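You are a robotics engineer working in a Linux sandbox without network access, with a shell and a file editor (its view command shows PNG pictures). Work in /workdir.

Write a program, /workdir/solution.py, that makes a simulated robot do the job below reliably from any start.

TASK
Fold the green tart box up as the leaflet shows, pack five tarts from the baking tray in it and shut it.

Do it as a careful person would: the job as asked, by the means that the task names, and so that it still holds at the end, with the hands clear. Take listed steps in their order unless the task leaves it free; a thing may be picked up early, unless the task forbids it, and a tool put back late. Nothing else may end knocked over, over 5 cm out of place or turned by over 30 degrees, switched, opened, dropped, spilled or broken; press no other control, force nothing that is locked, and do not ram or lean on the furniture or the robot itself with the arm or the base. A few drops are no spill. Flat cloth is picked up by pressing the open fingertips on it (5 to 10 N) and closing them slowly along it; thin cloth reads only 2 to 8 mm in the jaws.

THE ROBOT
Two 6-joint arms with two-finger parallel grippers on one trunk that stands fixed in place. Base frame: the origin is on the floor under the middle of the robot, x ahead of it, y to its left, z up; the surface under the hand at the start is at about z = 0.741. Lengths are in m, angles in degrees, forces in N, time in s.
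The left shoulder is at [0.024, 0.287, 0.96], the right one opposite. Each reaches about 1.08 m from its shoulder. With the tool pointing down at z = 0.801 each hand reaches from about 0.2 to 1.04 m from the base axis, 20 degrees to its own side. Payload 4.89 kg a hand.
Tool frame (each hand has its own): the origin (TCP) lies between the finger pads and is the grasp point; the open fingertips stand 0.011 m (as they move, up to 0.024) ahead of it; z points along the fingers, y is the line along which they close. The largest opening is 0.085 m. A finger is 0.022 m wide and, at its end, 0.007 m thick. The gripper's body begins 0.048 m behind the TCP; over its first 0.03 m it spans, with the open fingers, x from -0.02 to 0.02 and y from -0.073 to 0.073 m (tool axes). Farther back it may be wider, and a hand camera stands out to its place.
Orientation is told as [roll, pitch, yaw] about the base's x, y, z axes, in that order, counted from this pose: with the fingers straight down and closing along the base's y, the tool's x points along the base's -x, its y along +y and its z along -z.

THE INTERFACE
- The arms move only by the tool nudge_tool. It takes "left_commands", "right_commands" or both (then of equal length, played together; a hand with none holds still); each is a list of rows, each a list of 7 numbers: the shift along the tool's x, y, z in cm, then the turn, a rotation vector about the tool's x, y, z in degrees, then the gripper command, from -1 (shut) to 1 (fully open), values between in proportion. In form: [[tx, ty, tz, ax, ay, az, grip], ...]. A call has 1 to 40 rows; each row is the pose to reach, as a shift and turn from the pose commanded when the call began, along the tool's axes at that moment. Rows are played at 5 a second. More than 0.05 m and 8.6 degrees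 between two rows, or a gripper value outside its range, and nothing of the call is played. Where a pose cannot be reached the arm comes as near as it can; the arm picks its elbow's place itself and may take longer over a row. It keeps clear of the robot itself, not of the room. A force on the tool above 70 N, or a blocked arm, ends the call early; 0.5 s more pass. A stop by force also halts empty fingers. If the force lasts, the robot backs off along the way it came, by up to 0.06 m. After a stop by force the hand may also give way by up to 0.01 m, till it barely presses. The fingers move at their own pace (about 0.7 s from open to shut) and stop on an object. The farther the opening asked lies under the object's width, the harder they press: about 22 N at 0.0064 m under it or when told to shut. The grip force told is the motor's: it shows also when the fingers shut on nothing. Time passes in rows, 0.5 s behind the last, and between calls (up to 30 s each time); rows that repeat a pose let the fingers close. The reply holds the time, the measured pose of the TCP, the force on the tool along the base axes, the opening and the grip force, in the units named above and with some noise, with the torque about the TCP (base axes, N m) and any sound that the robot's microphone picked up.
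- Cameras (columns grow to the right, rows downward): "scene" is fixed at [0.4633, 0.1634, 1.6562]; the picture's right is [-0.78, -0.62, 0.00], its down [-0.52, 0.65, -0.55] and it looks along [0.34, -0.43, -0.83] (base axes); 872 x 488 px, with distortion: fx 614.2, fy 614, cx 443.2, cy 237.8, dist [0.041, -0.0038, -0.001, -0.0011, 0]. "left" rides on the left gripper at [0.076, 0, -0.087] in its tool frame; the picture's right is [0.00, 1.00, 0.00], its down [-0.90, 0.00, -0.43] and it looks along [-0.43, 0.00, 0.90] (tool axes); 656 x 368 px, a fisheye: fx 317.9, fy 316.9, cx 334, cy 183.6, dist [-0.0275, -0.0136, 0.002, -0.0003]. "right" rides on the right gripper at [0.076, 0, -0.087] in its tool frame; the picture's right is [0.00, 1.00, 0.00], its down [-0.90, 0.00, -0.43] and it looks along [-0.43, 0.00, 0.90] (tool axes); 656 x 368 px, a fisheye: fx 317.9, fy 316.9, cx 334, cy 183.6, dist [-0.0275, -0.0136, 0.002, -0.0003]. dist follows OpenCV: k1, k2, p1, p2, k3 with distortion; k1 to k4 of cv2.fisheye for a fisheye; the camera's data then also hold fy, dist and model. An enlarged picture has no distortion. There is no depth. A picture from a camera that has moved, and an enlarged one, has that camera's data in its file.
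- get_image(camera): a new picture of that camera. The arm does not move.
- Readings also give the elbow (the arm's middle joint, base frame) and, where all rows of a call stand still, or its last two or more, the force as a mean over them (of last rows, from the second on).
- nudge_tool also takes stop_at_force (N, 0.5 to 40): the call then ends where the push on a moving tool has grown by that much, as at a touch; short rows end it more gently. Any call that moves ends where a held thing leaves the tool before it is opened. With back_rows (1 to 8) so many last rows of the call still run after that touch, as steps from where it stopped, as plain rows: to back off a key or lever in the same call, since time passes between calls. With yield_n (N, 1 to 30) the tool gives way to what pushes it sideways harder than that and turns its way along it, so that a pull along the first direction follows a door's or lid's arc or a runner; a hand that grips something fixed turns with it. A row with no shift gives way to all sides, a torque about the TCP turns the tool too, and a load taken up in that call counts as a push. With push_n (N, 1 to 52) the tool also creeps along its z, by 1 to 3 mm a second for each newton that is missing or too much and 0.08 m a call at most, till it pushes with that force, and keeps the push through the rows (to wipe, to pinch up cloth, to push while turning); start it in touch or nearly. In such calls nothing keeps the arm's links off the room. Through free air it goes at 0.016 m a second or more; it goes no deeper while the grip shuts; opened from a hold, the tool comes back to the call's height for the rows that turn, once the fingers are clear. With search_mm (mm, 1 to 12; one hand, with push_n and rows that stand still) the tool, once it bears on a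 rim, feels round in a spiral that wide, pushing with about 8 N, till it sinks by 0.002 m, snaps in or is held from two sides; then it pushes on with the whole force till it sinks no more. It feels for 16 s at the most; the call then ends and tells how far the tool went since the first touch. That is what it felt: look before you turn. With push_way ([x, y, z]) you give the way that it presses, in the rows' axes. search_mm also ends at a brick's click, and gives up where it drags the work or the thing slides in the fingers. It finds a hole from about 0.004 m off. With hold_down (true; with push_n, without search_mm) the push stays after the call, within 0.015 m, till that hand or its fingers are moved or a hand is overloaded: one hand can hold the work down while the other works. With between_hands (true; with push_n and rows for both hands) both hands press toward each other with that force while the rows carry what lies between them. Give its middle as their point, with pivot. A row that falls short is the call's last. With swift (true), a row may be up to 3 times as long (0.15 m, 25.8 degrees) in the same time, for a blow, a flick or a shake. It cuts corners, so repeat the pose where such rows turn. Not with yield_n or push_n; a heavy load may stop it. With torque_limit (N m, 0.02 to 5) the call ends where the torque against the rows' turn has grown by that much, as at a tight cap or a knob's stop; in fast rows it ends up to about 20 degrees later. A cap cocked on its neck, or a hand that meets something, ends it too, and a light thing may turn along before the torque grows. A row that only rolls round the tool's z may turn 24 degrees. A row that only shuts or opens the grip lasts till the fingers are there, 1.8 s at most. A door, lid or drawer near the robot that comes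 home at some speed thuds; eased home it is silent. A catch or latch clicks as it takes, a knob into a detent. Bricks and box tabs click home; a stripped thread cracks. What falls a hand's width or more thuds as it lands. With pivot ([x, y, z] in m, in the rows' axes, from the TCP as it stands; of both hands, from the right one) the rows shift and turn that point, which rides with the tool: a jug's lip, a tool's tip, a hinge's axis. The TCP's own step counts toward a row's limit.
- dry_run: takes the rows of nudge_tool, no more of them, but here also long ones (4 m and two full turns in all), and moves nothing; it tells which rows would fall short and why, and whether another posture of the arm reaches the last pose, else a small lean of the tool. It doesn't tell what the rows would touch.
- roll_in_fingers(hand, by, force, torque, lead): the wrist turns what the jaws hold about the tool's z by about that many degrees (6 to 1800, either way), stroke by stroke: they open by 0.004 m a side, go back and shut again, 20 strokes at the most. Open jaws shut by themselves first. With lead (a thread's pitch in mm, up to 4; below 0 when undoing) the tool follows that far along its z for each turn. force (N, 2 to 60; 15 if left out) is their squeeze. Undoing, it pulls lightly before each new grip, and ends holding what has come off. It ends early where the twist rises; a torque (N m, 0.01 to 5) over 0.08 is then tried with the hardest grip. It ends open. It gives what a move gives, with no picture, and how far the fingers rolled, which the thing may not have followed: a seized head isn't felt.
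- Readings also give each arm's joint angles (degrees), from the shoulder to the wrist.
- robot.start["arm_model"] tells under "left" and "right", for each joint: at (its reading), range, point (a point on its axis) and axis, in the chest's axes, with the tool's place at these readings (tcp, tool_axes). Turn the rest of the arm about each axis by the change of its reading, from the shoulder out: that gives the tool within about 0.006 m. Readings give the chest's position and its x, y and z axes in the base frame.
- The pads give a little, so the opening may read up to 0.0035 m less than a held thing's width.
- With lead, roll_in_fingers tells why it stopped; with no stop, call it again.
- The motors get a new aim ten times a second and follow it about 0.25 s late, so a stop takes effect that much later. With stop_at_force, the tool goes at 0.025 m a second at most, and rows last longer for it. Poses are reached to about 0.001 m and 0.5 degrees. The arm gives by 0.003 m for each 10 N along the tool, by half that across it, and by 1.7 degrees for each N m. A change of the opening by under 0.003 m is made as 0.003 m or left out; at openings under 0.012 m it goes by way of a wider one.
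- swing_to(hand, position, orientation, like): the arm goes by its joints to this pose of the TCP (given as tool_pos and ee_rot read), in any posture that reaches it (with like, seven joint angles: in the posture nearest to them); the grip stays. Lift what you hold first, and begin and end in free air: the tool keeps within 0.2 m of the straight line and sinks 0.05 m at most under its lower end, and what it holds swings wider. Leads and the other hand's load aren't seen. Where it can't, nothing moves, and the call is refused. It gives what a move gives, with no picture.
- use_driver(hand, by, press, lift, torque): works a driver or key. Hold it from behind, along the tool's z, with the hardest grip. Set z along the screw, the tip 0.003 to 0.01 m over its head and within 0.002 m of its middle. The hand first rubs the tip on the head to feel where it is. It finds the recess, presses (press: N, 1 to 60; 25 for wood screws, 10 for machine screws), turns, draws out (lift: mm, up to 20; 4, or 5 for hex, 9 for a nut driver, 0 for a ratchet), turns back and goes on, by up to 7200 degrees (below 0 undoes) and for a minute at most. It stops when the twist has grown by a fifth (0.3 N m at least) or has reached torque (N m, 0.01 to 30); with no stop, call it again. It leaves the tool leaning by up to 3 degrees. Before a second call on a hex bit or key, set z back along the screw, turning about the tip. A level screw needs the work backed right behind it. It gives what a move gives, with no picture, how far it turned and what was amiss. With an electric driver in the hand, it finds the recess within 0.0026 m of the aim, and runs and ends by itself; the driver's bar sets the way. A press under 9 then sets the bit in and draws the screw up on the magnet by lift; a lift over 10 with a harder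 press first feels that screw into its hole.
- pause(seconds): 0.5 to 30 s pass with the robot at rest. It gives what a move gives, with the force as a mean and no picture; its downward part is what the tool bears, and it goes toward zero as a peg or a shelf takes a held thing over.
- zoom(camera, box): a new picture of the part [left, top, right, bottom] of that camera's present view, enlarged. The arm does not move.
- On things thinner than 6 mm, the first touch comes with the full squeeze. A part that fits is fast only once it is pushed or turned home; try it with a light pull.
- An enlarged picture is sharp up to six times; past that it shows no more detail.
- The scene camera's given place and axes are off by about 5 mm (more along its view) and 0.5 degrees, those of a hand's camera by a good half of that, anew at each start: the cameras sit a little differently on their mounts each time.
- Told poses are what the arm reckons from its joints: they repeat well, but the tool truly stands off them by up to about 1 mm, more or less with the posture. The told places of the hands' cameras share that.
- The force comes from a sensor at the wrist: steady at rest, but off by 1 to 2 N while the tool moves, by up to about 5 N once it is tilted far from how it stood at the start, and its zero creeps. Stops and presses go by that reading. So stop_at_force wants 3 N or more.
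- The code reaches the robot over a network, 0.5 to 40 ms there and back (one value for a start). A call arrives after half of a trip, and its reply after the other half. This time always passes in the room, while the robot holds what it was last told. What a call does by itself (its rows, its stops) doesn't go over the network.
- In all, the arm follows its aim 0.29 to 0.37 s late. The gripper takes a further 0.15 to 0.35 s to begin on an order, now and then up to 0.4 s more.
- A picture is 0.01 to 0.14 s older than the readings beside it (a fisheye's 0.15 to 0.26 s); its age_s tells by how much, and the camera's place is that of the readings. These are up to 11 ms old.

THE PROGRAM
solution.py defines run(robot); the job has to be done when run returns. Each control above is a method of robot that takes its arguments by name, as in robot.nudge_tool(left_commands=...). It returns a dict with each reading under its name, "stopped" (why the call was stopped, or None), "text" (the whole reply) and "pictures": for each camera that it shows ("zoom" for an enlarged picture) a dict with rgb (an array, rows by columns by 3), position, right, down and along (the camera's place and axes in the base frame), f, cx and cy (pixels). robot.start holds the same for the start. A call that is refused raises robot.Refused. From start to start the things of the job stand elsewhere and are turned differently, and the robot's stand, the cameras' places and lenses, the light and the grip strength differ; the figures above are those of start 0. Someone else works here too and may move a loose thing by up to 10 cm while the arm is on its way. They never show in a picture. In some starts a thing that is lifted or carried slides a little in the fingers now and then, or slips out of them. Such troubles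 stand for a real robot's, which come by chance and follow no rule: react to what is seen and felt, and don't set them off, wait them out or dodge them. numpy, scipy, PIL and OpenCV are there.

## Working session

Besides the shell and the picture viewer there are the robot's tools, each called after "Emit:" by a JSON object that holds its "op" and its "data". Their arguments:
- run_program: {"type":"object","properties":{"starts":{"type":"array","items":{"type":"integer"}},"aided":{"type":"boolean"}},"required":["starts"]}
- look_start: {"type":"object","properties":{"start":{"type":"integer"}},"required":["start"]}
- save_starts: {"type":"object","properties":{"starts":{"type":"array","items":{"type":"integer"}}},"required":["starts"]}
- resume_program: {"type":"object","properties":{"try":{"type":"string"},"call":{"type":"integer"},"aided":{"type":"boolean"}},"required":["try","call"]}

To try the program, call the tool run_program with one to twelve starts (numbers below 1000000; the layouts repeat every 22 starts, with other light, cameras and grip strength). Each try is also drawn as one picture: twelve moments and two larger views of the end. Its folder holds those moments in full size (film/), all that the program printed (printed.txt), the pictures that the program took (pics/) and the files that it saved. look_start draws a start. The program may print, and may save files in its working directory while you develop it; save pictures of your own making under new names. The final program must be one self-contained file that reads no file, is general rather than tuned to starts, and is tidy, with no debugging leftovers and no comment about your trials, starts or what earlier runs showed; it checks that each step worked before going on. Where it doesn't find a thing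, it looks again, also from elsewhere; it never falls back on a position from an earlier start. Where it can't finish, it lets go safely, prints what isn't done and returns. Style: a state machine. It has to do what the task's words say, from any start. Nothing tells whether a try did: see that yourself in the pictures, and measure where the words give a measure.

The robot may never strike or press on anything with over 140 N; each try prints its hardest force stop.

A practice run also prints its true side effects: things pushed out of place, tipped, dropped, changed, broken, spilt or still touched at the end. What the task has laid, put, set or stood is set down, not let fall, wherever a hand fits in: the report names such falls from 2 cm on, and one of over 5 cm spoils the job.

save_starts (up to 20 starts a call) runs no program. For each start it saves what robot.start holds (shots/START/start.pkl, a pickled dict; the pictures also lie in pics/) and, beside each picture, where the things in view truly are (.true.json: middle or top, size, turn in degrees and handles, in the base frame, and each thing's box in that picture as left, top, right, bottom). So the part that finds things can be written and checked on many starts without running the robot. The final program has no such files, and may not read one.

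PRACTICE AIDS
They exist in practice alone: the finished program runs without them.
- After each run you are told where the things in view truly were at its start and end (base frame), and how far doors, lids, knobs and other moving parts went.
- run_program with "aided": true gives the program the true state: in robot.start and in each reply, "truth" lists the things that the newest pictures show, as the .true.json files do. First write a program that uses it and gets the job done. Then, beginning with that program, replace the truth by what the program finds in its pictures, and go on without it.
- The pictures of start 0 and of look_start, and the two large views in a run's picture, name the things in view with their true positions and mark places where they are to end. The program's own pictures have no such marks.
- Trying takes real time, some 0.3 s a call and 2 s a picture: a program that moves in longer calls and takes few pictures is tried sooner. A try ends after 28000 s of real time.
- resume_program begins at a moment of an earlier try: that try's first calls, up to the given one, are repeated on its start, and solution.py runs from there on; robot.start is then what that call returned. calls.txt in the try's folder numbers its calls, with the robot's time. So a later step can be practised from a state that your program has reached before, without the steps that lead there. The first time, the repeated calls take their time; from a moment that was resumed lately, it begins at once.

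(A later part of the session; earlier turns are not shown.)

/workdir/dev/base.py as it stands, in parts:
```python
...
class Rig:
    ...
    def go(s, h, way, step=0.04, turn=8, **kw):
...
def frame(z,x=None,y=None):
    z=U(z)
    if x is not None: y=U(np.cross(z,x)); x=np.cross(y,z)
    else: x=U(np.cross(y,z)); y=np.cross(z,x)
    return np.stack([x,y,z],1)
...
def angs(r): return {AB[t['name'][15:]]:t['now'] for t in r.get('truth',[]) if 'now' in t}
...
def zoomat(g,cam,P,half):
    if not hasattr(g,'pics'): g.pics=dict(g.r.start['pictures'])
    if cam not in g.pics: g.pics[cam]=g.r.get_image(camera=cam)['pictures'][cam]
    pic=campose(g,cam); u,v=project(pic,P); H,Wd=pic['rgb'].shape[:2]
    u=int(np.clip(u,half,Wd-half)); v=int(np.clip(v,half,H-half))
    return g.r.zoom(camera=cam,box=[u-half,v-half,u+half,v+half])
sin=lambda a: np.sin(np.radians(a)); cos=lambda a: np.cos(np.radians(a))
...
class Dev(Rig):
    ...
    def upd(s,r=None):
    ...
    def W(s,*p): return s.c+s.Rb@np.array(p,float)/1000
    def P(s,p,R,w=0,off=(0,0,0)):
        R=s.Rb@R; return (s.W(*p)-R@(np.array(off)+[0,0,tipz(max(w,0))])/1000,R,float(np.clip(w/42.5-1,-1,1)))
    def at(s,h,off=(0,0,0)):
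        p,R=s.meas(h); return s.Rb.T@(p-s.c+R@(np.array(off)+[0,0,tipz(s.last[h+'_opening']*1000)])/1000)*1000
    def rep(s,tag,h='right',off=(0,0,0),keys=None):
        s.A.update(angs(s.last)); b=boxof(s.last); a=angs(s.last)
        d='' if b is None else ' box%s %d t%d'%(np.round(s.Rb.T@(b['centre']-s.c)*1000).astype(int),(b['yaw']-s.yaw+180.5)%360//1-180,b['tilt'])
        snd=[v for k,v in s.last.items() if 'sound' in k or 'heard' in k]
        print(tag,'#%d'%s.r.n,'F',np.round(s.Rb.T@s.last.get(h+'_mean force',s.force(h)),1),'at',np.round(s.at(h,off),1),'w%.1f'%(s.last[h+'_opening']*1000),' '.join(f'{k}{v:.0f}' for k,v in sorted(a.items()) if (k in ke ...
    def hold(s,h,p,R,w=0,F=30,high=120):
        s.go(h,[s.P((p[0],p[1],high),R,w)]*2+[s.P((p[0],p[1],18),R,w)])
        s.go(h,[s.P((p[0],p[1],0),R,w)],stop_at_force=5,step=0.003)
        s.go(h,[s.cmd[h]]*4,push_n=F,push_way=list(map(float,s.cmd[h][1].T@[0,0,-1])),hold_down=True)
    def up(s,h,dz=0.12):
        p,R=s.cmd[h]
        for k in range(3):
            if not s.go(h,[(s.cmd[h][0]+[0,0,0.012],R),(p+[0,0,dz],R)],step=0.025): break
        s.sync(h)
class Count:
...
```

View /workdir/start0/pics/000_scene.png

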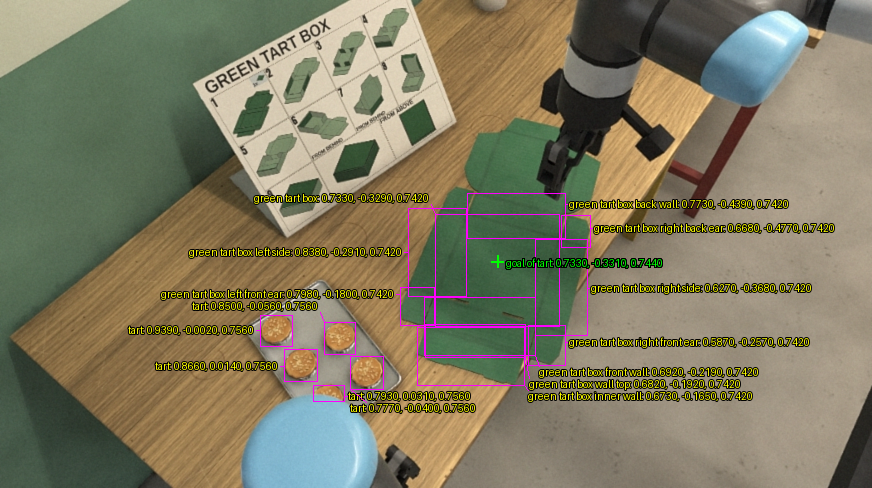

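```bash
cd /workdir && cat > dev/e.py <<'EOF'
def run(robot):
    g=Dev(Count(robot,61),0.7418)
    RF=frame([0,sin(40),-cos(40)],x=[0,1,0])
    g.up('right',0.09)
    g.go('left',[g.P((45,-230,150),VX),g.P((45,-230,120),RF)]); g.rep('L','left')
    s=g.A['RS']
    RG=frame([0,-sin(20),-cos(20)],x=[0,1,0])
    g.go('right',[g.P((93,20,90),RG,50),g.P((93,20,20),RG,50),g.P((86.5,20,20),RG,20),g.P((86.5,20,20),RG,0),g.P((86.5,20,20),RG,0)]); g.rep('grip')
    g.go('right',[g.P((86.5-4,20,60),RG,0)],step=0.01); g.rep('lift')
    g.go('left',[g.P((45,-230,2),RF,0,(-11,0,0)),g.P((45,-203,2),RF,0,(-11,0,0))]); g.rep('under','left',(11,0,0))
    zoomat(g,'scene',g.W(0,-80,0),130)
    g.go('right',[g.P((86.5,20,30),RG,0),g.P((90,20,30),RG,50),g.P((90,20,30),RG,50)],step=0.01); g.rep('down')
    g.up('right',0.06); g.upd()
    RH=frame([0,-sin(35),-cos(35)],x=[0,1,0])
    g.hold('right',(0,30),RH,40,F=25,high=90); g.rep('held'); g.upd()
    def C(a,r,R=RF): return g.P((45,-91.5-r*cos(a)-1.5*sin(a),1.5+r*sin(a)-1.5*cos(a)),R,0,(11,0,0))
    for a,r in ((20,92),(35,80),(50,65),(70,48),(85,45),(90,45),(92,45)):
        g.go('left',[C(a,r)],step=0.008); g.rep('fw%d'%a,'left',(11,0,0))
    zoomat(g,'scene',g.W(0,-80,0),130)
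    g.go('left',[C(60,60),C(30,80),g.P((45,-220,60),RF),g.P((0,-220,80),VX)]); g.rep('rel','left')
EOF
cat dev/base.py dev/e.py > solution.py
```

```text
(no output)
```

Emit:
{"op": "resume_program", "data": {"try": "013_start8", "call": 61, "aided": true}}

```text
start 8: the program ran to its end; ended at 202 s after 21 calls; force stops 0; side effects: tart box is still touched; picture: runs/017_start8/film.png
truly, at the start (base frame, m): green tart box middle [0.799, -0.149, 0.742], turned 170.0 degrees; tart middle [0.803, 0.127, 0.756], turned 40.0 degrees; green tart box inside top [0.799, -0.151, 0.744], turned 170.0 degrees; tart middle [0.811, 0.23, 0.756], turned -170.0 degrees; tart middle [0.755, 0.184, 0.756], turned 140.0 degrees; tart middle [0.859, 0.173, 0.756], turned 90.0 degrees; tart middle [0.707, 0.242, 0.756], turned -120.0 degrees; green tart box right back ear middle [0.669, -0.246, 0.742], turned to 0.0 degrees (shut 90.0, open 0.0); green tart box right side middle [0.688, -0.131, 0.742], turned to 0.0 degrees (shut 90.0, open 0.0); green tart box right lid wing middle [0.66, -0.362, 0.742], turned to 0.0 degrees (shut 90.0, open 0.0); green tart box right front ear middle [0.708, -0.015, 0.742], turned to -0.0 degrees (shut 90.0, open 0.0); baking tray middle [0.783, 0.207, 0.746], turned 40.0 degrees; green tart box back wall middle [0.78, -0.265, 0.742], turned to -0.0 degrees (shut 90.0, open 0.0); green tart box lid middle [0.761, -0.375, 0.742], turned to 0.0 degrees (shut 90.0, open 0.0); green tart box front wall middle [0.819, -0.034, 0.742], turned to -0.0 degrees (shut 90.0, open 0.0)
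truly, at the end (base frame, m): green tart box middle [0.726, -0.198, 0.742], turned 179.0 degrees; tart middle [0.803, 0.127, 0.756], turned 40.0 degrees; green tart box inside top [0.726, -0.2, 0.744], turned 179.0 degrees; tart middle [0.811, 0.23, 0.756], turned -170.0 degrees; tart middle [0.755, 0.184, 0.756], turned 140.0 degrees; tart middle [0.859, 0.173, 0.756], turned 90.0 degrees; tart middle [0.707, 0.242, 0.756], turned -120.0 degrees; green tart box back wall middle [0.724, -0.316, 0.742], turned to 0.0 degrees (shut 90.0, open 0.0); green tart box right back ear middle [0.66, -0.29, 0.773], turned to 81.7 degrees (shut 90.0, open 0.0); green tart box inner wall middle [0.729, -0.048, 0.801], turned to 1.3 degrees (shut 90.0, open 0.0); green tart box left back ear middle [0.792, -0.291, 0.776], turned to 82.9 degrees (shut 90.0, open 0.0); green tart box right side middle [0.635, -0.197, 0.768], turned to 78.3 degrees (shut 90.0, open 0.0); green tart box left side middle [0.821, -0.2, 0.767], turned to 71.4 degrees (shut 90.0, open 0.0); green tart box wall top middle [0.729, -0.068, 0.78], turned to 1.2 degrees (shut 90.0, open 0.0); green tart box front wall middle [0.728, -0.088, 0.76], turned to 43.9 degrees (shut 90.0, open 0.0); green tart box right front ear middle [0.665, -0.105, 0.773], turned to 81.3 degrees (shut 90.0, open 0.0)
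truly, parts that move: green tart box right back ear turns from 90 (shut) to 0 (open) degrees: 0 at the start, 0 to 81.7 on the way, 81.7 at the end; green tart box right side turns from 90 (shut) to 0 (open) degrees: 0 at the start, 0 to 90 on the way, 78.3 at the end; green tart box right lid wing turns from 90 (shut) to 0 (open) degrees: 0 at the start, 0 to 0 on the way, 0 at the end; green tart box right front ear turns from 90 (shut) to 0 (open) degrees: -0 at the start, -0 to 89.8 on the way, 81.3 at the end; green tart box back wall turns from 90 (shut) to 0 (open) degrees: -0 at the start, -0 to 2.1 on the way, 0 at the end; green tart box lid turns from 90 (shut) to 0 (open) degrees: 0 at the start, 0 to 0 on the way, 0 at the end; green tart box front wall turns from 90 (shut) to 0 (open) degrees: -0 at the start, -0 to 90.2 on the way, 43.9 at the end; green tart box left back ear turns from 90 (shut) to 0 (open) degrees: 82.9 at the start, 82.9 to 82.9 on the way, 82.9 at the end
L #63 F [ 0.5  0.7 -0.4] at [  44.1 -229.5  119.7] w0.0 LB83 LF82 LS71 RB82 RF81 RS71 box[1 0 1] 0 t0
grip #64 F [ 0.1 -0.   1.7] at [86.2 19.7 20.5] w2.8 LB83 LS71 RB82 RF81 RS90 box[1 0 0] 0 t0
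lift #65 F [ 0.7  0.3 -0.3] at [82.1 19.2 60. ] w2.8 LB83 LS71 RB82 RF81 RS79 box[-2 -1 24] 0 t11
under #66 F [ 0.4 -0.6 -0.9] at [  43.9 -186.7   15.8] w0.0 FW1 LB83 LF82 RB82 RF81 RS79 box[-2  0 24] 0 t11
down #69 F [0.7 0.  0.4] at [90.  19.4 30. ] w50.4 BW2 FW3 IW2 LB83 LF82 RB82 RF81 RS80 WT2 box[0 2 9] 0 t4
held #73 F [ 4.7 -0.5 18.7] at [-0.4 29.9  9.4] w41.6 FW10 IW4 LB83 LS71 RB82 RF81 RS80 WT5 box[0 1 0] 0 t0
fw20 #74 F [ 1.  -1.2 -1.8] at [  44.6 -178.9   31.3] w0.0 FW16 IW8 LB83 LS71 RB82 RF81 RS80 WT9 box[0 0 0] 0 t0
fw35 #75 F [ 0.6 -1.  -1.5] at [  44.6 -158.    46.2] w0.0 FW30 IW8 LB83 LS71 RB82 RF81 RS80 WT9 box[0 0 0] 0 t0
fw50 #76 F [-0.1 -2.  -1.4] at [  44.5 -135.6   49.9] w0.0 FW48 IW4 LB83 LS71 RB82 RF81 RS80 WT5 box[0 0 0] 0 t0
fw70 #77 F [ 1.7 -3.7  1.9] at [  44.8 -110.6   47.1] w0.0 FW68 IW1 LB83 LS71 RB82 RF84 RS79 WT2 box[0 0 0] 0 t0
fw85 #78 F [ 4.3 -3.3  8.1] at [ 44.9 -97.5  50.7] w0.0 FW83 IW1 LB83 LS71 RB82 RF88 RS78 WT2 box[0 0 0] 0 t0
fw90 #79 F [ 2.6 -2.1  8.4] at [ 44.7 -93.4  50.9] w0.0 FW88 IW1 LB83 LS71 RB82 RF89 RS78 WT2 box[0 0 0] 0 t0
fw92 #80 F [ 2.2 -2.2  7.7] at [ 44.6 -91.7  51. ] w0.0 FW90 IW1 LB83 LS71 RB82 RF90 RS78 WT1 box[0 0 0] 0 t0
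rel #82 F [-0.3 -0.3  0. ] at [   0.1 -220.    79.6] w0.0 FW44 IW1 LB83 LS71 RB82 RF81 RS78 WT1 box[0 0 0] 0 t0
```

```bash
cd /workdir
cat > dev/e.py <<'EOF'
def run(robot):
    g=Dev(Count(robot,82),0.7418)
    w=44; off=(0,-(w/2+6),0); K=('FW','WT','IW','RS','LS','RF','LF')
    def T(y,z): return g.P((0,y,z),VX,w,off)
    g.go('left',[T(-195,80),T(-185,55)])
    g.go('left',[T(-150,62),T(-125,75),T(-105,85),T(-97,88)],step=0.006); g.rep('fw','left',off,K)
    for a in (15,30,45,60,75,90):
        g.go('left',[T(-91.5+36*sin(a)-1.5*cos(a),52.5+36*cos(a)+1.5*sin(a))],step=0.005); g.rep('wt%d'%a,'left',off,K)
    zoomat(g,'scene',g.W(0,-80,0),80)
    for z in (47,40,33,26,20):
        g.go('left',[T(-55.5,z)],step=0.004); g.rep('dn%d'%z,'left',off,K)
    for w,y in ((34,-85),(24,-87),(16,-88),(8,-88),(0,-88)):
        g.go('left',[g.P((0,y,20),VX,w)]*3,step=0.004); g.rep('w%d'%w,'left',(0,0,0),K)
    print(g.last['text'])
    g.go('left',[g.P((0,-88,20),VX,44)]*3); g.up('left',0.1); g.rep('rel','left',off,K)
    g.r.get_image(camera='left')
    zoomat(g,'scene',g.W(0,-80,0),80)
EOF
cat dev/base.py dev/e.py > solution.py
```

```text
(no output)
```

Emit:
{"op": "resume_program", "data": {"try": "017_start8", "call": 82, "aided": true}}

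```text
start 8: the program ran to its end; ended at 240 s after 24 calls; force stops 0; side effects: tart box is still touched; picture: runs/018_start8/film.png
truly, at the start (base frame, m): green tart box middle [0.799, -0.149, 0.742], turned 170.0 degrees; tart middle [0.803, 0.127, 0.756], turned 40.0 degrees; green tart box inside top [0.799, -0.151, 0.744], turned 170.0 degrees; tart middle [0.811, 0.23, 0.756], turned -170.0 degrees; tart middle [0.755, 0.184, 0.756], turned 140.0 degrees; tart middle [0.859, 0.173, 0.756], turned 90.0 degrees; tart middle [0.707, 0.242, 0.756], turned -120.0 degrees; green tart box right back ear middle [0.669, -0.246, 0.742], turned to 0.0 degrees (shut 90.0, open 0.0); green tart box right side middle [0.688, -0.131, 0.742], turned to 0.0 degrees (shut 90.0, open 0.0); green tart box right lid wing middle [0.66, -0.362, 0.742], turned to 0.0 degrees (shut 90.0, open 0.0); green tart box right front ear middle [0.708, -0.015, 0.742], turned to -0.0 degrees (shut 90.0, open 0.0); baking tray middle [0.783, 0.207, 0.746], turned 40.0 degrees; green tart box back wall middle [0.78, -0.265, 0.742], turned to -0.0 degrees (shut 90.0, open 0.0); green tart box lid middle [0.761, -0.375, 0.742], turned to 0.0 degrees (shut 90.0, open 0.0); green tart box front wall middle [0.819, -0.034, 0.742], turned to -0.0 degrees (shut 90.0, open 0.0)
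truly, at the end (base frame, m): green tart box middle [0.726, -0.198, 0.742], turned 179.0 degrees; tart middle [0.803, 0.127, 0.756], turned 40.0 degrees; green tart box inside top [0.726, -0.2, 0.744], turned 179.0 degrees; tart middle [0.811, 0.23, 0.756], turned -170.0 degrees; tart middle [0.755, 0.184, 0.756], turned 140.0 degrees; tart middle [0.859, 0.173, 0.756], turned 90.0 degrees; tart middle [0.707, 0.242, 0.756], turned -120.0 degrees; green tart box inner wall middle [0.728, -0.085, 0.815], turned to 1.5 degrees (shut 90.0, open 0.0); green tart box back wall middle [0.724, -0.316, 0.742], turned to 0.0 degrees (shut 90.0, open 0.0); green tart box right back ear middle [0.662, -0.29, 0.772], turned to 81.6 degrees (shut 90.0, open 0.0); green tart box left back ear middle [0.788, -0.291, 0.773], turned to 82.9 degrees (shut 90.0, open 0.0); green tart box right side middle [0.636, -0.197, 0.768], turned to 80.4 degrees (shut 90.0, open 0.0); green tart box left side middle [0.817, -0.2, 0.768], turned to 79.8 degrees (shut 90.0, open 0.0); green tart box wall top middle [0.729, -0.078, 0.787], turned to 48.9 degrees (shut 90.0, open 0.0); green tart box front wall middle [0.728, -0.092, 0.763], turned to 54.1 degrees (shut 90.0, open 0.0); green tart box left front ear middle [0.79, -0.108, 0.773], turned to 82.5 degrees (shut 90.0, open 0.0)
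truly, parts that move: green tart box right back ear turns from 90 (shut) to 0 (open) degrees: 0 at the start, 0 to 81.7 on the way, 81.6 at the end; green tart box right side turns from 90 (shut) to 0 (open) degrees: 0 at the start, 0 to 90 on the way, 80.4 at the end; green tart box right lid wing turns from 90 (shut) to 0 (open) degrees: 0 at the start, 0 to 0 on the way, 0 at the end; green tart box right front ear turns from 90 (shut) to 0 (open) degrees: -0 at the start, -0 to 122.8 on the way, 81.3 at the end; green tart box back wall turns from 90 (shut) to 0 (open) degrees: -0 at the start, -0 to 2.1 on the way, 0 at the end; green tart box lid turns from 90 (shut) to 0 (open) degrees: 0 at the start, 0 to 0 on the way, 0 at the end; green tart box front wall turns from 90 (shut) to 0 (open) degrees: -0 at the start, -0 to 96.2 on the way, 54.1 at the end; green tart box left back ear turns from 90 (shut) to 0 (open) degrees: 82.9 at the start, 82.9 to 82.9 on the way, 82.9 at the end

wt45 #87 F [-0.1 -2.3  4.2] at [ -0.2 -67.2  81.1] w44.4 FW96 IW13 LF109 RF123 RS76 WT16 box[0 0 0] 0 t0
wt60 #88 F [-0.5 -2.   4. ] at [  0.  -60.6  74.1] w44.4 FW96 IW13 LF110 RF123 RS76 WT29 box[0 0 0] 0 t0
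wt75 #89 F [-0.3 -0.7  6. ] at [ -0.  -56.7  66.3] w45.6 FW96 IW12 LF113 RF123 RS76 WT38 box[0 0 0] 0 t0
wt90 #90 F [-0.8  0.2  7.5] at [ -0.8 -54.1  58.9] w46.3 FW96 IW12 LF116 RF118 RS76 WT48 box[0 0 0] 0 t0
dn47 #93 F [0.1 0.9 7.3] at [  0.1 -54.1  52.1] w47.2 FW94 IW10 LF113 LS76 RF113 RS76 WT52 box[0 0 0] 0 t0
dn40 #94 F [-0.4  1.2  6.8] at [  0.  -54.3  44.4] w48.9 FW94 IW9 LF110 LS76 RF109 RS77 WT51 box[0 0 0] 0 t0
dn33 #95 F [0.1 1.8 8. ] at [  0.2 -53.4  37.7] w49.1 FW90 IW12 LF109 LS78 RF108 RS78 WT59 box[0 0 0] 0 t0
dn26 #96 F [-0.1  2.7  9.4] at [  0.2 -53.2  32.7] w50.0 FW88 IW14 LF109 LS80 RF108 RS80 WT65 box[0 0 0] 0 t0
dn20 #97 F [ 0.8  3.1 10.2] at [  0.1 -52.1  27.4] w50.4 FW87 IW14 LF111 LS82 RF109 RS82 WT71 box[0 0 0] 0 t0
w34 #98 F [-1.3  3.1  8.4] at [ -0.2 -82.7  26.2] w46.3 FW82 IW15 LF106 LS83 RF104 RS84 WT76 box[0 0 0] 0 t0
w24 #99 F [-2.   3.5  6.3] at [ -0.1 -84.6  26.1] w46.3 FW80 IW15 LF103 LS84 RF102 RS84 WT78 box[0 0 0] 0 t0
w16 #100 F [-3.   3.3  6.3] at [ -0.1 -85.6  25.7] w46.3 FW79 IW15 LF102 LS84 RF100 RS84 WT80 box[0 0 0] 0 t0
w8 #101 F [-1.3  1.3  5.2] at [  0.1 -86.5  25.4] w46.3 FW78 IW13 LF102 LS85 RF100 RS85 WT83 box[0 0 0] 0 t0
w0 #102 F [-1.2  1.1  6. ] at [  0.1 -86.5  25.5] w44.8 FW79 IW13 LF103 LS86 RF101 RS86 WT84 box[0 0 0] 0 t0
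clock: 236.5
left_tool_pos: [0.7278, -0.1118, 0.7888]
left_ee_rot: [-0.3, -0.1, -1.3]
left_ft_force: [1.1, -1.7, 7.1]
left_mean force: [1.13, -1.15, 6.05]
left_wrist_torque: [-0.15, 0.07, 0.08]
left_opening: 0.0448
left_grasp_force: 17.5
left_joint angles: [29.4, 61.5, 0.0, 48.2, 110.0, 89.7, 28.1]
left_elbow: [0.3818, 0.2301, 1.1629]
right_tool_pos: [0.7261, -0.2396, 0.7689]
right_ee_rot: [-0.1, -35.2, 89.1]
right_ft_force: [-2.9, 0.6, 23.9]
right_mean force: [-2.98, 0.43, 24.13]
right_still pressing with: 25
right_wrist_torque: [0.11, 0.04, 0.01]
right_opening: 0.0412
right_grasp_force: 2.8
right_joint angles: [-8.1, 43.5, 0.0, 95.0, 133.5, 55.1, -98.8]
right_elbow: [0.35, -0.4539, 1.2681]
left joints allow a turn about the tool's z of: [200.0, -140.0]
chest position: [-0.0007, 0.0001, 0.96]
chest axes: [[1.0, 0.0, 0.0008], [0.0, 1.0, -0.0002], [-0.0008, 0.0002, 1.0]]
rel #104 F [ 0.  -0.2 -0.5] at [ -0.1 -60.  119.8] w44.4 FW54 IW2 LF82 LS80 RF81 RS80 WT49 box[0 0 0] 0 t0
```

```bash
cd /workdir
head -14 runs/013_start8/calls.txt | cut -c1-150; head -20 runs/013_start8/printed.txt | cut -c1-150
```

```text
1 3.1 s nudge_tool
2 5.1 s nudge_tool
3 9.2 s nudge_tool
4 11.1 s nudge_tool
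5 14.0 s nudge_tool
6 18.6 s nudge_tool
7 20.6 s nudge_tool
8 23.2 s nudge_tool
9 25.7 s nudge_tool
10 28.1 s nudge_tool
11 30.2 s nudge_tool
12 34.1 s nudge_tool
13 36.0 s nudge_tool
14 40.2 s nudge_tool
drag #3 F [-2.9 -2.   7.6] at [-2.  39.   3.3] w86.0  box[-14 -15   0] -4 t0
table #10 F [-0.1 -0.1  0.5] at [143.5  25.   -2. ] w0.0  box[0 0 0] 0 t0
up32 #12 F [-0.2 -0.5  0.2] at [125.9  24.6  26. ] w0.0 RS4 box[-1  0  0] 0 t0
down #13 F [-0.4 -0.   0.2] at [149.7  24.3  16.2] w0.0 RS4 box[-1  0  0] 0 t0
up49 #15 F [13.   0.2  4.2] at [123.3  25.1  30.7] w0.0 RS40 box[-2  0  0] 0 t0
up90 #16 F [4.  0.8 1.6] at [89.4 24.9 44.4] w0.0 RS85 box[-2  0  0] 0 t0
over #17 F [10.8  0.1 20.1] at [46.  25.2 20.6] w0.0 RB-53 RF-53 RS154 box[-2  0  0] 0 t0
rel #18 F [ 0.  -0.1 -0.3] at [111.8  24.5 100.1] w0.0 RB-29 RF-29 RS81 box[-2  0  0] 0 t0
table #26 F [ 0.5 -0.5  1.8] at [-143.9   27.1    0.3] w0.0 RB-29 RF-29 RS81 box[0 0 0] 0 t0
up32 #28 F [-10.5  -0.7   0.6] at [-129.2   25.4   27.6] w0.0 LS33 RB-29 RF-29 RS81 box[1 0 0] 0 t0
down #29 F [0.1 0.  0. ] at [-149.9   24.7   15.2] w0.0 LS11 RB-29 RF-29 RS81 box[1 0 0] 0 t0
up49 #31 F [-6.1 -0.3  0.1] at [-120.8   25.2   30. ] w0.0 LS50 RB-29 RF-29 RS81 box[0 1 0] 0 t0
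up90 #32 F [-3.8 -0.8 -0.7] at [-90.   25.3  43.3] w0.0 LS88 RB-29 RF-29 RS81 box[0 1 0] 0 t0
over #33 F [-8.4  0.8 19.2] at [-50.8  25.4  23. ] w0.0 LB-41 LF-41 LS151 RB-29 RF-29 RS81 box[0 1 0] 0 t0
rel #34 F [-0.6 -0.   0.1] at [-111.7   25.2   99.5] w0.0 LB-25 LS79 RB-29 RF-29 RS81 box[0 1 0] 0 t0
ear90 #41 F [-0.4  0.7 -0.2] at [-51.7 102.   31.7] w0.0 LB88 LF-25 LS86 RF-29 RS81 box[0 0 0] 0 t0
ear #42 F [0.7 0.4 0.1] at [-66.9  53.   28.7] w0.0 LB162 LF-25 LS79 RF-29 RS81 box[-1  0  0] 0 t0
rel #43 F [ 0.1  0.2 -0.2] at [-59.2 116.5 110.6] w0.0 LB85 LF-25 LS79 RF-29 RS81 box[-1  0  0] 0 t0
ear90 #45 F [0.5 0.9 0.3] at [ 51.4 101.7  30.3] w0.0 LF-25 LS79 RB88 RF-29 RS86 box[-1  0  0] 0 t0
ear #46 F [-0.5 -0.1 -0.2] at [66.4 53.8 28.5] w0.0 LF-25 LS79 RB165 RF-29 RS81 box[-1  0  0] 0 t0
```

```bash
cd /workdir && cat > dev/e.py <<'EOF'
def run(robot):
    g=Dev(Count(robot,8),0.7418); sx=1; y=40
    for face,lean,w,ov in (('back',0,0,5),('back',4,0,5),('inner',4,70,5),('inner',10,60,5),('inner',25,40,5),('inner',10,60,9),('side',0,0,5),('side',4,0,5),('back',0,0,9)):
        z=[-sx*sin(lean),0,-cos(lean)]
        if face=='side': R=frame(z,x=[1,0,0]); off=(-11*sx,0,0)
        else: R=frame(z,x=[0,1,0]); off=(0,-6*sx,0) if face=='back' else (0,sx*w/2,0)
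        T=lambda x,z: g.P((sx*x,y,z),R,w,off)
        g.go('right',[T(146,30)]*3+[T(146,8)])
        g.go('right',[T(146,-4),T(146,-4)],step=0.001,stop_at_force=3); z0=g.at('right',off)[2]
        g.go('right',[T(144,z0-0.3)]*2)
        g.go('right',[T(136.5-ov,z0-0.3)]*3,step=0.003); F0=g.Rb.T@g.last['right_mean force']; p0=g.at('right',off)
        out=[]
        for dz in (5,10,10):
            g.go('right',[T(136.5-ov-dz*dz/100,z0+dz)]*(3 if len(out)<2 else 15),step=0.005)
            out.append('%.1f/%.1f%s'%(angs(g.last).get('RS',-9),g.at('right',off)[2]-p0[2],np.round((g.Rb.T@g.last['right_mean force'])[[0,2]],1)))
        print(face,lean,w,ov,'z0 %.1f'%z0,'p',np.round(p0[[0,2]],1),'F',np.round(F0[[0,2]],1),*out,'w%.1f'%(g.last['right_opening']*1000))
        g.go('right',[T(146,12),T(146,30)],step=0.005)
EOF
cat dev/base.py dev/e.py > solution.py
```

```text
(no output)
```

Emit:
{"op": "resume_program", "data": {"try": "013_start8", "call": 8, "aided": true}}

```text
start 8: the program ran to its end; ended at 184 s after 72 calls; force stops 0; side effects: tart box is still touched; picture: runs/019_start8/film.png
truly, at the start (base frame, m): green tart box middle [0.799, -0.149, 0.742], turned 170.0 degrees; tart middle [0.803, 0.127, 0.756], turned 40.0 degrees; green tart box inside top [0.799, -0.151, 0.744], turned 170.0 degrees; tart middle [0.811, 0.23, 0.756], turned -170.0 degrees; tart middle [0.755, 0.184, 0.756], turned 140.0 degrees; tart middle [0.859, 0.173, 0.756], turned 90.0 degrees; tart middle [0.707, 0.242, 0.756], turned -120.0 degrees; green tart box right back ear middle [0.669, -0.246, 0.742], turned to 0.0 degrees (shut 90.0, open 0.0); green tart box right side middle [0.688, -0.131, 0.742], turned to 0.0 degrees (shut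 90.0, open 0.0); green tart box right lid wing middle [0.66, -0.362, 0.742], turned to 0.0 degrees (shut 90.0, open 0.0); green tart box right front ear middle [0.708, -0.015, 0.742], turned to -0.0 degrees (shut 90.0, open 0.0); baking tray middle [0.783, 0.207, 0.746], turned 40.0 degrees; green tart box back wall middle [0.78, -0.265, 0.742], turned to -0.0 degrees (shut 90.0, open 0.0); green tart box lid middle [0.761, -0.375, 0.742], turned to 0.0 degrees (shut 90.0, open 0.0); green tart box front wall middle [0.819, -0.034, 0.742], turned to -0.0 degrees (shut 90.0, open 0.0)
truly, at the end (base frame, m): green tart box middle [0.73, -0.194, 0.742], turned -180.0 degrees; tart middle [0.803, 0.127, 0.756], turned 40.0 degrees; green tart box inside top [0.73, -0.195, 0.744], turned -180.0 degrees; tart middle [0.811, 0.23, 0.756], turned -170.0 degrees; tart middle [0.755, 0.184, 0.756], turned 140.0 degrees; tart middle [0.859, 0.173, 0.756], turned 90.0 degrees; tart middle [0.707, 0.242, 0.756], turned -120.0 degrees; green tart box right side middle [0.618, -0.194, 0.742], turned to -0.0 degrees (shut 90.0, open 0.0); green tart box left side middle [0.843, -0.193, 0.743], turned to 0.0 degrees (shut 90.0, open 0.0); green tart box front wall middle [0.73, -0.076, 0.743], turned to 0.0 degrees (shut 90.0, open 0.0); green tart box right back ear middle [0.619, -0.311, 0.743], turned to 0.2 degrees (shut 90.0, open 0.0); green tart box wall top middle [0.73, -0.047, 0.743], turned to -0.0 degrees (shut 90.0, open 0.0); green tart box left front ear middle [0.842, -0.076, 0.743], turned to 0.0 degrees (shut 90.0, open 0.0); green tart box back wall middle [0.731, -0.311, 0.742], turned to 0.0 degrees (shut 90.0, open 0.0); green tart box inner wall middle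 [0.73, -0.019, 0.743], turned to -0.0 degrees (shut 90.0, open 0.0); green tart box left back ear middle [0.843, -0.31, 0.743], turned to 0.0 degrees (shut 90.0, open 0.0)
truly, parts that move: green tart box right back ear turns from 90 (shut) to 0 (open) degrees: 0 at the start, 0 to 0.2 on the way, 0.2 at the end; green tart box right side turns from 90 (shut) to 0 (open) degrees: 0 at the start, 0 to 10 on the way, -0 at the end; green tart box right lid wing turns from 90 (shut) to 0 (open) degrees: 0 at the start, 0 to 0 on the way, 0 at the end; green tart box right front ear turns from 90 (shut) to 0 (open) degrees: -0 at the start, -0 to 0.3 on the way, 0.3 at the end; green tart box back wall turns from 90 (shut) to 0 (open) degrees: -0 at the start, -0 to 0.1 on the way, 0 at the end; green tart box lid turns from 90 (shut) to 0 (open) degrees: 0 at the start, 0 to 0 on the way, 0 at the end; green tart box front wall turns from 90 (shut) to 0 (open) degrees: -0 at the start, -0 to -0 on the way, 0 at the end; green tart box left side turns from 90 (shut) to 0 (open) degrees: 0 at the start, 0 to 0 on the way, 0 at the end
back 0 0 5 z0 -4.4 p [136.5  -4.6] F [17.   6.3] 3.1/3.0[13.4 -0.2] 7.9/7.1[14.  -0.7] 8.7/8.1[13.  -0.5] w0.0
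back 4 0 5 z0 -4.4 p [135.2  -6. ] F [13.   3.2] 4.3/4.1[12.2 -0.5] 9.9/8.8[11.6 -1.2] 10.0/8.9[11.2 -1.4] w0.0
inner 4 70 5 z0 -1.8 p [131.1  -1.8] F [0.8 1.7] 0.0/5.0[ 0.  -0.2] 0.0/9.6[-0.2 -0.2] 0.0/9.6[-0.2 -0.1] w70.0
inner 10 60 5 z0 -4.3 p [131.5  -5. ] F [-0.3  0.3] 0.0/5.7[-0.5  0.1] 0.0/10.1[-0.5 -0.1] 0.0/10.1[-0.5 -0.1] w60.1
inner 25 40 5 z0 -3.7 p [131.1  -4.7] F [-1.1  0.6] 0.0/5.9[-1.2  0.3] 0.0/10.4[-1.2  0.3] 0.0/10.4[-1.2  0.3] w40.0
inner 10 60 9 z0 -3.5 p [129.   -3.9] F [4.3 0.5] 4.4/3.9[ 5.8 -1.3] 9.5/8.3[ 6.  -2.5] 9.5/8.3[ 5.9 -2.5] w60.8
side 0 0 5 z0 -4.2 p [130.9  -4.4] F [ 0.1 -0.1] -0.0/5.2[0.1 0. ] -0.0/9.9[ 0.1 -0.2] -0.0/9.9[ 0.1 -0.3] w0.0
side 4 0 5 z0 -3.7 p [131.1  -4. ] F [-0.3  0.2] 0.0/5.0[-0.3 -0. ] 0.0/10.6[-0.2 -0.1] 0.0/10.6[-0.3 -0.1] w0.0
back 0 0 9 z0 -4.0 p [133.3  -4.3] F [17.   4.7] 3.0/2.6[16.5  0. ] 8.8/8.0[16.3 -0.5] 8.9/8.0[16.  -0.5] w0.0
```

```bash
cd /workdir && sed -i 's/sx=1; y=40/sx=-1; y=45; g.go("right",[g.P((-100,120,150),V)])/' dev/e.py && sed -i "s/        z=\[-sx\*sin/        g.upd(); z=[-sx*sin/" dev/e.py && cat dev/base.py dev/e.py > solution.py
```

```text
(no output)
```

Emit:
{"op": "resume_program", "data": {"try": "013_start8", "call": 8, "aided": true}}

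```text
start 8: the program ran to its end; ended at 178 s after 73 calls; force stops 0; side effects: tart box is still touched; picture: runs/020_start8/film.png
truly, at the start (base frame, m): green tart box middle [0.799, -0.149, 0.742], turned 170.0 degrees; tart middle [0.803, 0.127, 0.756], turned 40.0 degrees; green tart box inside top [0.799, -0.151, 0.744], turned 170.0 degrees; tart middle [0.811, 0.23, 0.756], turned -170.0 degrees; tart middle [0.755, 0.184, 0.756], turned 140.0 degrees; tart middle [0.859, 0.173, 0.756], turned 90.0 degrees; tart middle [0.707, 0.242, 0.756], turned -120.0 degrees; green tart box right back ear middle [0.669, -0.246, 0.742], turned to 0.0 degrees (shut 90.0, open 0.0); green tart box right side middle [0.688, -0.131, 0.742], turned to 0.0 degrees (shut 90.0, open 0.0); green tart box right lid wing middle [0.66, -0.362, 0.742], turned to 0.0 degrees (shut 90.0, open 0.0); green tart box right front ear middle [0.708, -0.015, 0.742], turned to -0.0 degrees (shut 90.0, open 0.0); baking tray middle [0.783, 0.207, 0.746], turned 40.0 degrees; green tart box back wall middle [0.78, -0.265, 0.742], turned to -0.0 degrees (shut 90.0, open 0.0); green tart box lid middle [0.761, -0.375, 0.742], turned to 0.0 degrees (shut 90.0, open 0.0); green tart box front wall middle [0.819, -0.034, 0.742], turned to -0.0 degrees (shut 90.0, open 0.0)
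truly, at the end (base frame, m): green tart box middle [0.714, -0.192, 0.742], turned 175.0 degrees; green tart box inside top [0.714, -0.194, 0.744], turned 175.0 degrees; tart middle [0.859, 0.173, 0.756], turned 90.0 degrees; green tart box left side middle [0.825, -0.202, 0.742], turned to 0.0 degrees (shut 90.0, open 0.0); green tart box left back ear middle [0.815, -0.318, 0.743], turned to 0.1 degrees (shut 90.0, open 0.0); green tart box front wall middle [0.724, -0.075, 0.743], turned to 0.1 degrees (shut 90.0, open 0.0); green tart box left front ear middle [0.836, -0.085, 0.743], turned to 0.1 degrees (shut 90.0, open 0.0); green tart box wall top middle [0.727, -0.046, 0.743], turned to -0.0 degrees (shut 90.0, open 0.0); green tart box back wall middle [0.703, -0.309, 0.742], turned to 0.0 degrees (shut 90.0, open 0.0); green tart box right side middle [0.602, -0.182, 0.743], turned to 0.0 degrees (shut 90.0, open 0.0); green tart box inner wall middle [0.729, -0.018, 0.743], turned to -0.0 degrees (shut 90.0, open 0.0); green tart box right front ear middle [0.613, -0.065, 0.743], turned to 0.0 degrees (shut 90.0, open 0.0); green tart box left lid wing middle [0.795, -0.433, 0.743], turned to 0.0 degrees (shut 90.0, open 0.0); green tart box right back ear middle [0.592, -0.298, 0.743], turned to 0.1 degrees (shut 90.0, open 0.0); green tart box lid middle [0.693, -0.42, 0.743], turned to -0.0 degrees (shut 90.0, open 0.0); leaflet middle [1.126, -0.297, 0.874], turned -77.0 degrees
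truly, parts that move: green tart box right back ear turns from 90 (shut) to 0 (open) degrees: 0 at the start, 0 to 0.1 on the way, 0.1 at the end; green tart box right side turns from 90 (shut) to 0 (open) degrees: 0 at the start, 0 to 0 on the way, 0 at the end; green tart box right lid wing turns from 90 (shut) to 0 (open) degrees: 0 at the start, 0 to 0 on the way, 0 at the end; green tart box right front ear turns from 90 (shut) to 0 (open) degrees: -0 at the start, -0 to -0 on the way, 0 at the end; green tart box back wall turns from 90 (shut) to 0 (open) degrees: -0 at the start, -0 to 0.1 on the way, 0 at the end; green tart box lid turns from 90 (shut) to 0 (open) degrees: 0 at the start, -0.1 to 0 on the way, -0 at the end; green tart box front wall turns from 90 (shut) to 0 (open) degrees: -0 at the start, -0 to 0.1 on the way, 0.1 at the end; green tart box left side turns from 90 (shut) to 0 (open) degrees: 0 at the start, 0 to 12.8 on the way, 0 at the end
back 0 0 5 z0 0.3 p [-136.2    1.1] F [-13.2  -0.2] 0.0/4.5[-13.4  -1. ] 0.0/9.5[-12.8  -1.4] 0.0/9.5[-12.5  -1.4] w0.0
back 4 0 5 z0 0.7 p [-132.5    3.2] F [-2.5  5.2] 0.0/2.3[-0.1 -0. ] 0.0/7.6[ 0.3 -0.2] 0.0/7.5[ 0.2 -0.3] w0.0
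inner 4 70 5 z0 0.7 p [-136.4    2.7] F [-12.4  -0. ] 0.0/4.8[-12.9  -1.2] 0.0/9.2[-12.9  -1.6] 0.0/9.3[-12.6  -1.5] w71.5
inner 10 60 5 z0 1.6 p [-136.    3.] F [-13.7   0.3] 0.0/4.5[-13.3  -0.8] 0.0/9.3[-13.6  -1.4] 0.0/9.4[-13.5  -1.3] w62.0
inner 25 40 5 z0 2.4 p [-133.     4.8] F [-2.5  5.4] 0.0/2.8[ 1.  -0.3] 0.0/7.7[ 1.  -0.7] 0.0/7.7[ 1.1 -0.8] w40.0
inner 10 60 9 z0 -2.2 p [-133.7    1.8] F [-15.7   2.8] 0.0/2.9[-16.1  -0.1] 0.0/7.7[-14.9  -0.8] 0.0/7.7[-14.6  -0.8] w62.0
side 0 0 5 z0 0.3 p [-136.4    1.4] F [-16.7   0.2] 0.0/4.7[-14.1  -1. ] 0.0/9.3[-14.7  -1.7] 0.0/9.3[-14.4  -1.7] w0.0
side 4 0 5 z0 1.7 p [-136.3    3.1] F [-15.8   0.4] 0.0/4.6[-14.2  -0.8] 0.0/9.2[-13.5  -1.3] 0.0/9.2[-13.   -1.2] w0.0
back 0 0 9 z0 0.3 p [-133.     1.5] F [-17.1   0.3] 0.0/5.0[-16.4  -0.4] 0.0/10.0[-15.5  -0.8] 0.0/10.0[-14.9  -0.8] w0.0
```

```bash
cd /workdir
cat > dev/e.py <<'EOF'
def run(robot):
    g=Dev(Count(robot,8),0.7418); sx=-1; y=10
    RL=frame([0,sin(40),-cos(40)],x=[0,-1,0])
    g.go('right',[g.P((-100,120,150),VX)]); g.up('left',0.04)
    g.hold('left',(30,-10),RL,50,F=35,high=40); g.upd()
    off=(-11*sx,0,0); R=VX; K=('LS','LF','LB')
    def T(x,z): return g.P((sx*x,y,z),R,0,off)
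    g.go('right',[T(146,60)]*2+[T(146,8)])
    g.go('right',[T(146,-4),T(146,-4)],step=0.001,stop_at_force=3); z0=g.at('right',off)[2]; g.rep('table',off=off)
    g.go('right',[T(144,z0+0.3)]*2)
    g.go('right',[T(128,z0)],step=0.001,stop_at_force=4); g.rep('edge',off=off); x0=sx*g.at('right',off)[0]
    g.go('right',[T(x0-3,z0-1)]*3); g.rep('push',off=off)
    g.go('right',[T(x0-50+47*cos(a),z0+50*sin(a)) for a in range(5,36,5)]); g.rep('35',off=off)
    g.go('right',[T(x0+2,20),T(x0+8,10),T(x0+8,z0+0.5)],step=0.005); g.rep('down',off=off)
    E=lambda a,c,h: T(86.5+(51-c)*cos(a)+1.5*sin(a),max(z0+0.5,1.5+(51-c)*sin(a)-1.5*cos(a)-h))
    g.go('right',[E(a,np.interp(a,[20,70],[3.5,1.5]),7) for a in range(9,91,5)],step=0.005); g.rep('up90',off=off)
    C=lambda a: T(86.5+44*cos(a)+1.5*sin(a),1.5+44*sin(a)-1.5*cos(a))
    for top in (150,165,175,185,195):
        path=[C(a) for a in range(95,top+1,5)]
        g.go('right',path+path[-1:]*2); g.rep('over%d'%top,off=off,keys=K)
        g.go('right',[C(a) for a in range(top,64,-10)]); g.rep('rel',off=off,keys=K)
EOF
cat dev/base.py dev/e.py > solution.py
```

```text
(no output)
```

Emit:
{"op": "resume_program", "data": {"try": "013_start8", "call": 8, "aided": true}}

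```text
start 8: the program ran to its end; ended at 91 s after 23 calls; force stops 0; side effects: tart box is still touched; picture: runs/021_start8/film.png
truly, at the start (base frame, m): green tart box middle [0.799, -0.149, 0.742], turned 170.0 degrees; tart middle [0.803, 0.127, 0.756], turned 40.0 degrees; green tart box inside top [0.799, -0.151, 0.744], turned 170.0 degrees; tart middle [0.811, 0.23, 0.756], turned -170.0 degrees; tart middle [0.755, 0.184, 0.756], turned 140.0 degrees; tart middle [0.859, 0.173, 0.756], turned 90.0 degrees; tart middle [0.707, 0.242, 0.756], turned -120.0 degrees; green tart box right back ear middle [0.669, -0.246, 0.742], turned to 0.0 degrees (shut 90.0, open 0.0); green tart box right side middle [0.688, -0.131, 0.742], turned to 0.0 degrees (shut 90.0, open 0.0); green tart box right lid wing middle [0.66, -0.362, 0.742], turned to 0.0 degrees (shut 90.0, open 0.0); green tart box right front ear middle [0.708, -0.015, 0.742], turned to -0.0 degrees (shut 90.0, open 0.0); baking tray middle [0.783, 0.207, 0.746], turned 40.0 degrees; green tart box back wall middle [0.78, -0.265, 0.742], turned to -0.0 degrees (shut 90.0, open 0.0); green tart box lid middle [0.761, -0.375, 0.742], turned to 0.0 degrees (shut 90.0, open 0.0); green tart box front wall middle [0.819, -0.034, 0.742], turned to -0.0 degrees (shut 90.0, open 0.0)
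truly, at the end (base frame, m): green tart box middle [0.723, -0.195, 0.742], turned 179.0 degrees; tart middle [0.803, 0.127, 0.756], turned 40.0 degrees; green tart box inside top [0.723, -0.196, 0.744], turned 179.0 degrees; tart middle [0.811, 0.23, 0.756], turned -170.0 degrees; tart middle [0.755, 0.184, 0.756], turned 140.0 degrees; tart middle [0.859, 0.173, 0.756], turned 90.0 degrees; green tart box left side middle [0.835, -0.197, 0.743], turned to 0.0 degrees (shut 90.0, open 0.0); green tart box right side middle [0.61, -0.193, 0.743], turned to 0.0 degrees (shut 90.0, open 0.0); green tart box front wall middle [0.725, -0.077, 0.743], turned to 0.0 degrees (shut 90.0, open 0.0); green tart box left back ear middle [0.833, -0.313, 0.743], turned to 0.0 degrees (shut 90.0, open 0.0); green tart box right front ear middle [0.613, -0.075, 0.743], turned to 0.0 degrees (shut 90.0, open 0.0); green tart box wall top middle [0.725, -0.049, 0.743], turned to -0.0 degrees (shut 90.0, open 0.0); green tart box left front ear middle [0.837, -0.079, 0.743], turned to 0.0 degrees (shut 90.0, open 0.0); green tart box back wall middle [0.721, -0.312, 0.742], turned to 0.0 degrees (shut 90.0, open 0.0); green tart box inner wall middle [0.726, -0.02, 0.743], turned to -0.0 degrees (shut 90.0, open 0.0); green tart box right back ear middle [0.609, -0.31, 0.743], turned to 0.0 degrees (shut 90.0, open 0.0)
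truly, parts that move: green tart box right back ear turns from 90 (shut) to 0 (open) degrees: 0 at the start, 0 to 0 on the way, 0 at the end; green tart box right side turns from 90 (shut) to 0 (open) degrees: 0 at the start, 0 to 0 on the way, 0 at the end; green tart box right lid wing turns from 90 (shut) to 0 (open) degrees: 0 at the start, 0 to 0 on the way, 0 at the end; green tart box right front ear turns from 90 (shut) to 0 (open) degrees: -0 at the start, -0 to -0 on the way, 0 at the end; green tart box back wall turns from 90 (shut) to 0 (open) degrees: -0 at the start, -0 to 0.1 on the way, 0 at the end; green tart box lid turns from 90 (shut) to 0 (open) degrees: 0 at the start, -0.1 to 0 on the way, -0 at the end; green tart box front wall turns from 90 (shut) to 0 (open) degrees: -0 at the start, -0 to -0 on the way, 0 at the end; green tart box left side turns from 90 (shut) to 0 (open) degrees: 0 at the start, 0 to 0.4 on the way, 0 at the end
table #15 F [ 0.1 -0.4  1.2] at [-146.3   10.9    0.2] w0.0  box[0 0 0] 0 t0
edge #17 F [-0.1  0.1  0.6] at [-138.4    9.7    0.1] w0.0  box[0 0 0] 0 t0
push #18 F [-8.1 -0.6  0.2] at [-138.3    9.9    0.2] w0.0  box[0 0 0] 0 t0
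35 #19 F [-0.2 -0.2 -0.2] at [-126.8   10.3   28.7] w0.0  box[0 0 0] 0 t0
down #20 F [-0.2 -0.   0.1] at [-145.8   10.     1.2] w0.0  box[0 0 0] 0 t0
up90 #21 F [-0.1  0.2  0. ] at [-88.3  10.3  43.9] w0.0  box[0 0 0] 0 t0
over150 #22 F [-0.2 -0.   0.2] at [-49.1  10.5  25. ] w0.0 LB0 LF0 LS0 box[0 0 0] 0 t0
rel #23 F [ 0.  -0.1 -0.3] at [-102.7   10.3   42.5] w0.0 LB0 LF0 LS0 box[0 0 0] 0 t0
over165 #24 F [-0.2 -0.1  0.1] at [-43.8  10.4  14.4] w0.0 LB0 LF0 LS0 box[0 0 0] 0 t0
rel #25 F [0.  0.  0.1] at [-106.2   10.3   40.5] w0.0 LB0 LF0 LS0 box[0 0 0] 0 t0
over175 #26 F [-0.2 -0.3  0.2] at [-43.   10.2   7.1] w0.0 LB0 LF0 LS0 box[0 0 0] 0 t0
rel #27 F [ 0.3  0.1 -0.1] at [-106.3    9.9   40.3] w0.0 LB0 LF0 LS0 box[0 0 0] 0 t0
over185 #28 F [ 2.7 -0.1  7.3] at [-42.3  10.1   2.9] w0.0 LB0 LF0 LS0 box[0 0 0] 0 t0
rel #29 F [0.2 0.  0. ] at [-106.2   10.4   40. ] w0.0 LB0 LF0 LS0 box[0 0 0] 0 t0
over195 #30 F [10.7  1.1 23.7] at [-42.2   9.8   2.7] w0.0 LB0 LF0 LS0 box[-1  0  0] 0 t0
rel #31 F [ 0.4 -0.1  0.4] at [-106.     9.8   41. ] w0.0 LB0 LF0 LS0 box[-1  0  0] 0 t0
```

```bash
cd /workdir && cat > dev/e.py <<'EOF'
def run(robot):
    g=Dev(Count(robot,13),0.7418); sx=-1; y=0
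    for face,lean,w in (('side',0,0),('back',0,0),('inner',6,60)):
      for ov,dz0 in ((2,-1),(3.2,-1),(4.5,-1),(3.2,0.7)):
        g.upd(); z=[-sx*sin(lean),0,-cos(lean)]
        if face=='side': R=frame(z,x=[1,0,0]); off=(-11*sx,0,0)
        else: R=frame(z,x=[0,1,0]); off=(0,-6.5*sx,0) if face=='back' else (0,sx*w/2,0)
        T=lambda x,z: g.P((sx*x,y,z),R,w,off)
        g.go('right',[T(146,30)]*3+[T(146,8)])
        if ov==2: g.go('right',[T(146,-4),T(146,-4)],step=0.001,stop_at_force=3); z0=g.at('right',off)[2]
        g.go('right',[T(142,z0+0.3)]*2)
        g.go('right',[T(128,z0)],step=0.001,stop_at_force=4); x0=sx*g.at('right',off)[0]
        g.go('right',[T(x0-ov,z0+dz0)]*3,step=0.003); F0=g.Rb.T@g.last['right_mean force']; p0=g.at('right',off)
        out=[]
        for dz in (1.5,3,6,10):
            g.go('right',[T(x0-ov-dz*dz/100,z0+dz0+dz)]*3,step=0.005)
            out.append('%.1f/%.1f%s'%(angs(g.last).get('LS',-9),g.at('right',off)[2]-p0[2],np.round((g.Rb.T@g.last['right_mean force'])[[0,2]],1)))
        print(face,ov,'z0 %.1f x0 %.1f'%(z0,x0),'p',np.round(p0[[0,2]],1),'F',np.round(F0[[0,2]],1),*out)
        g.go('right',[T(146,12),T(146,30)],step=0.005)
EOF
cat dev/base.py dev/e.py > solution.py
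```

```text
(no output)
```

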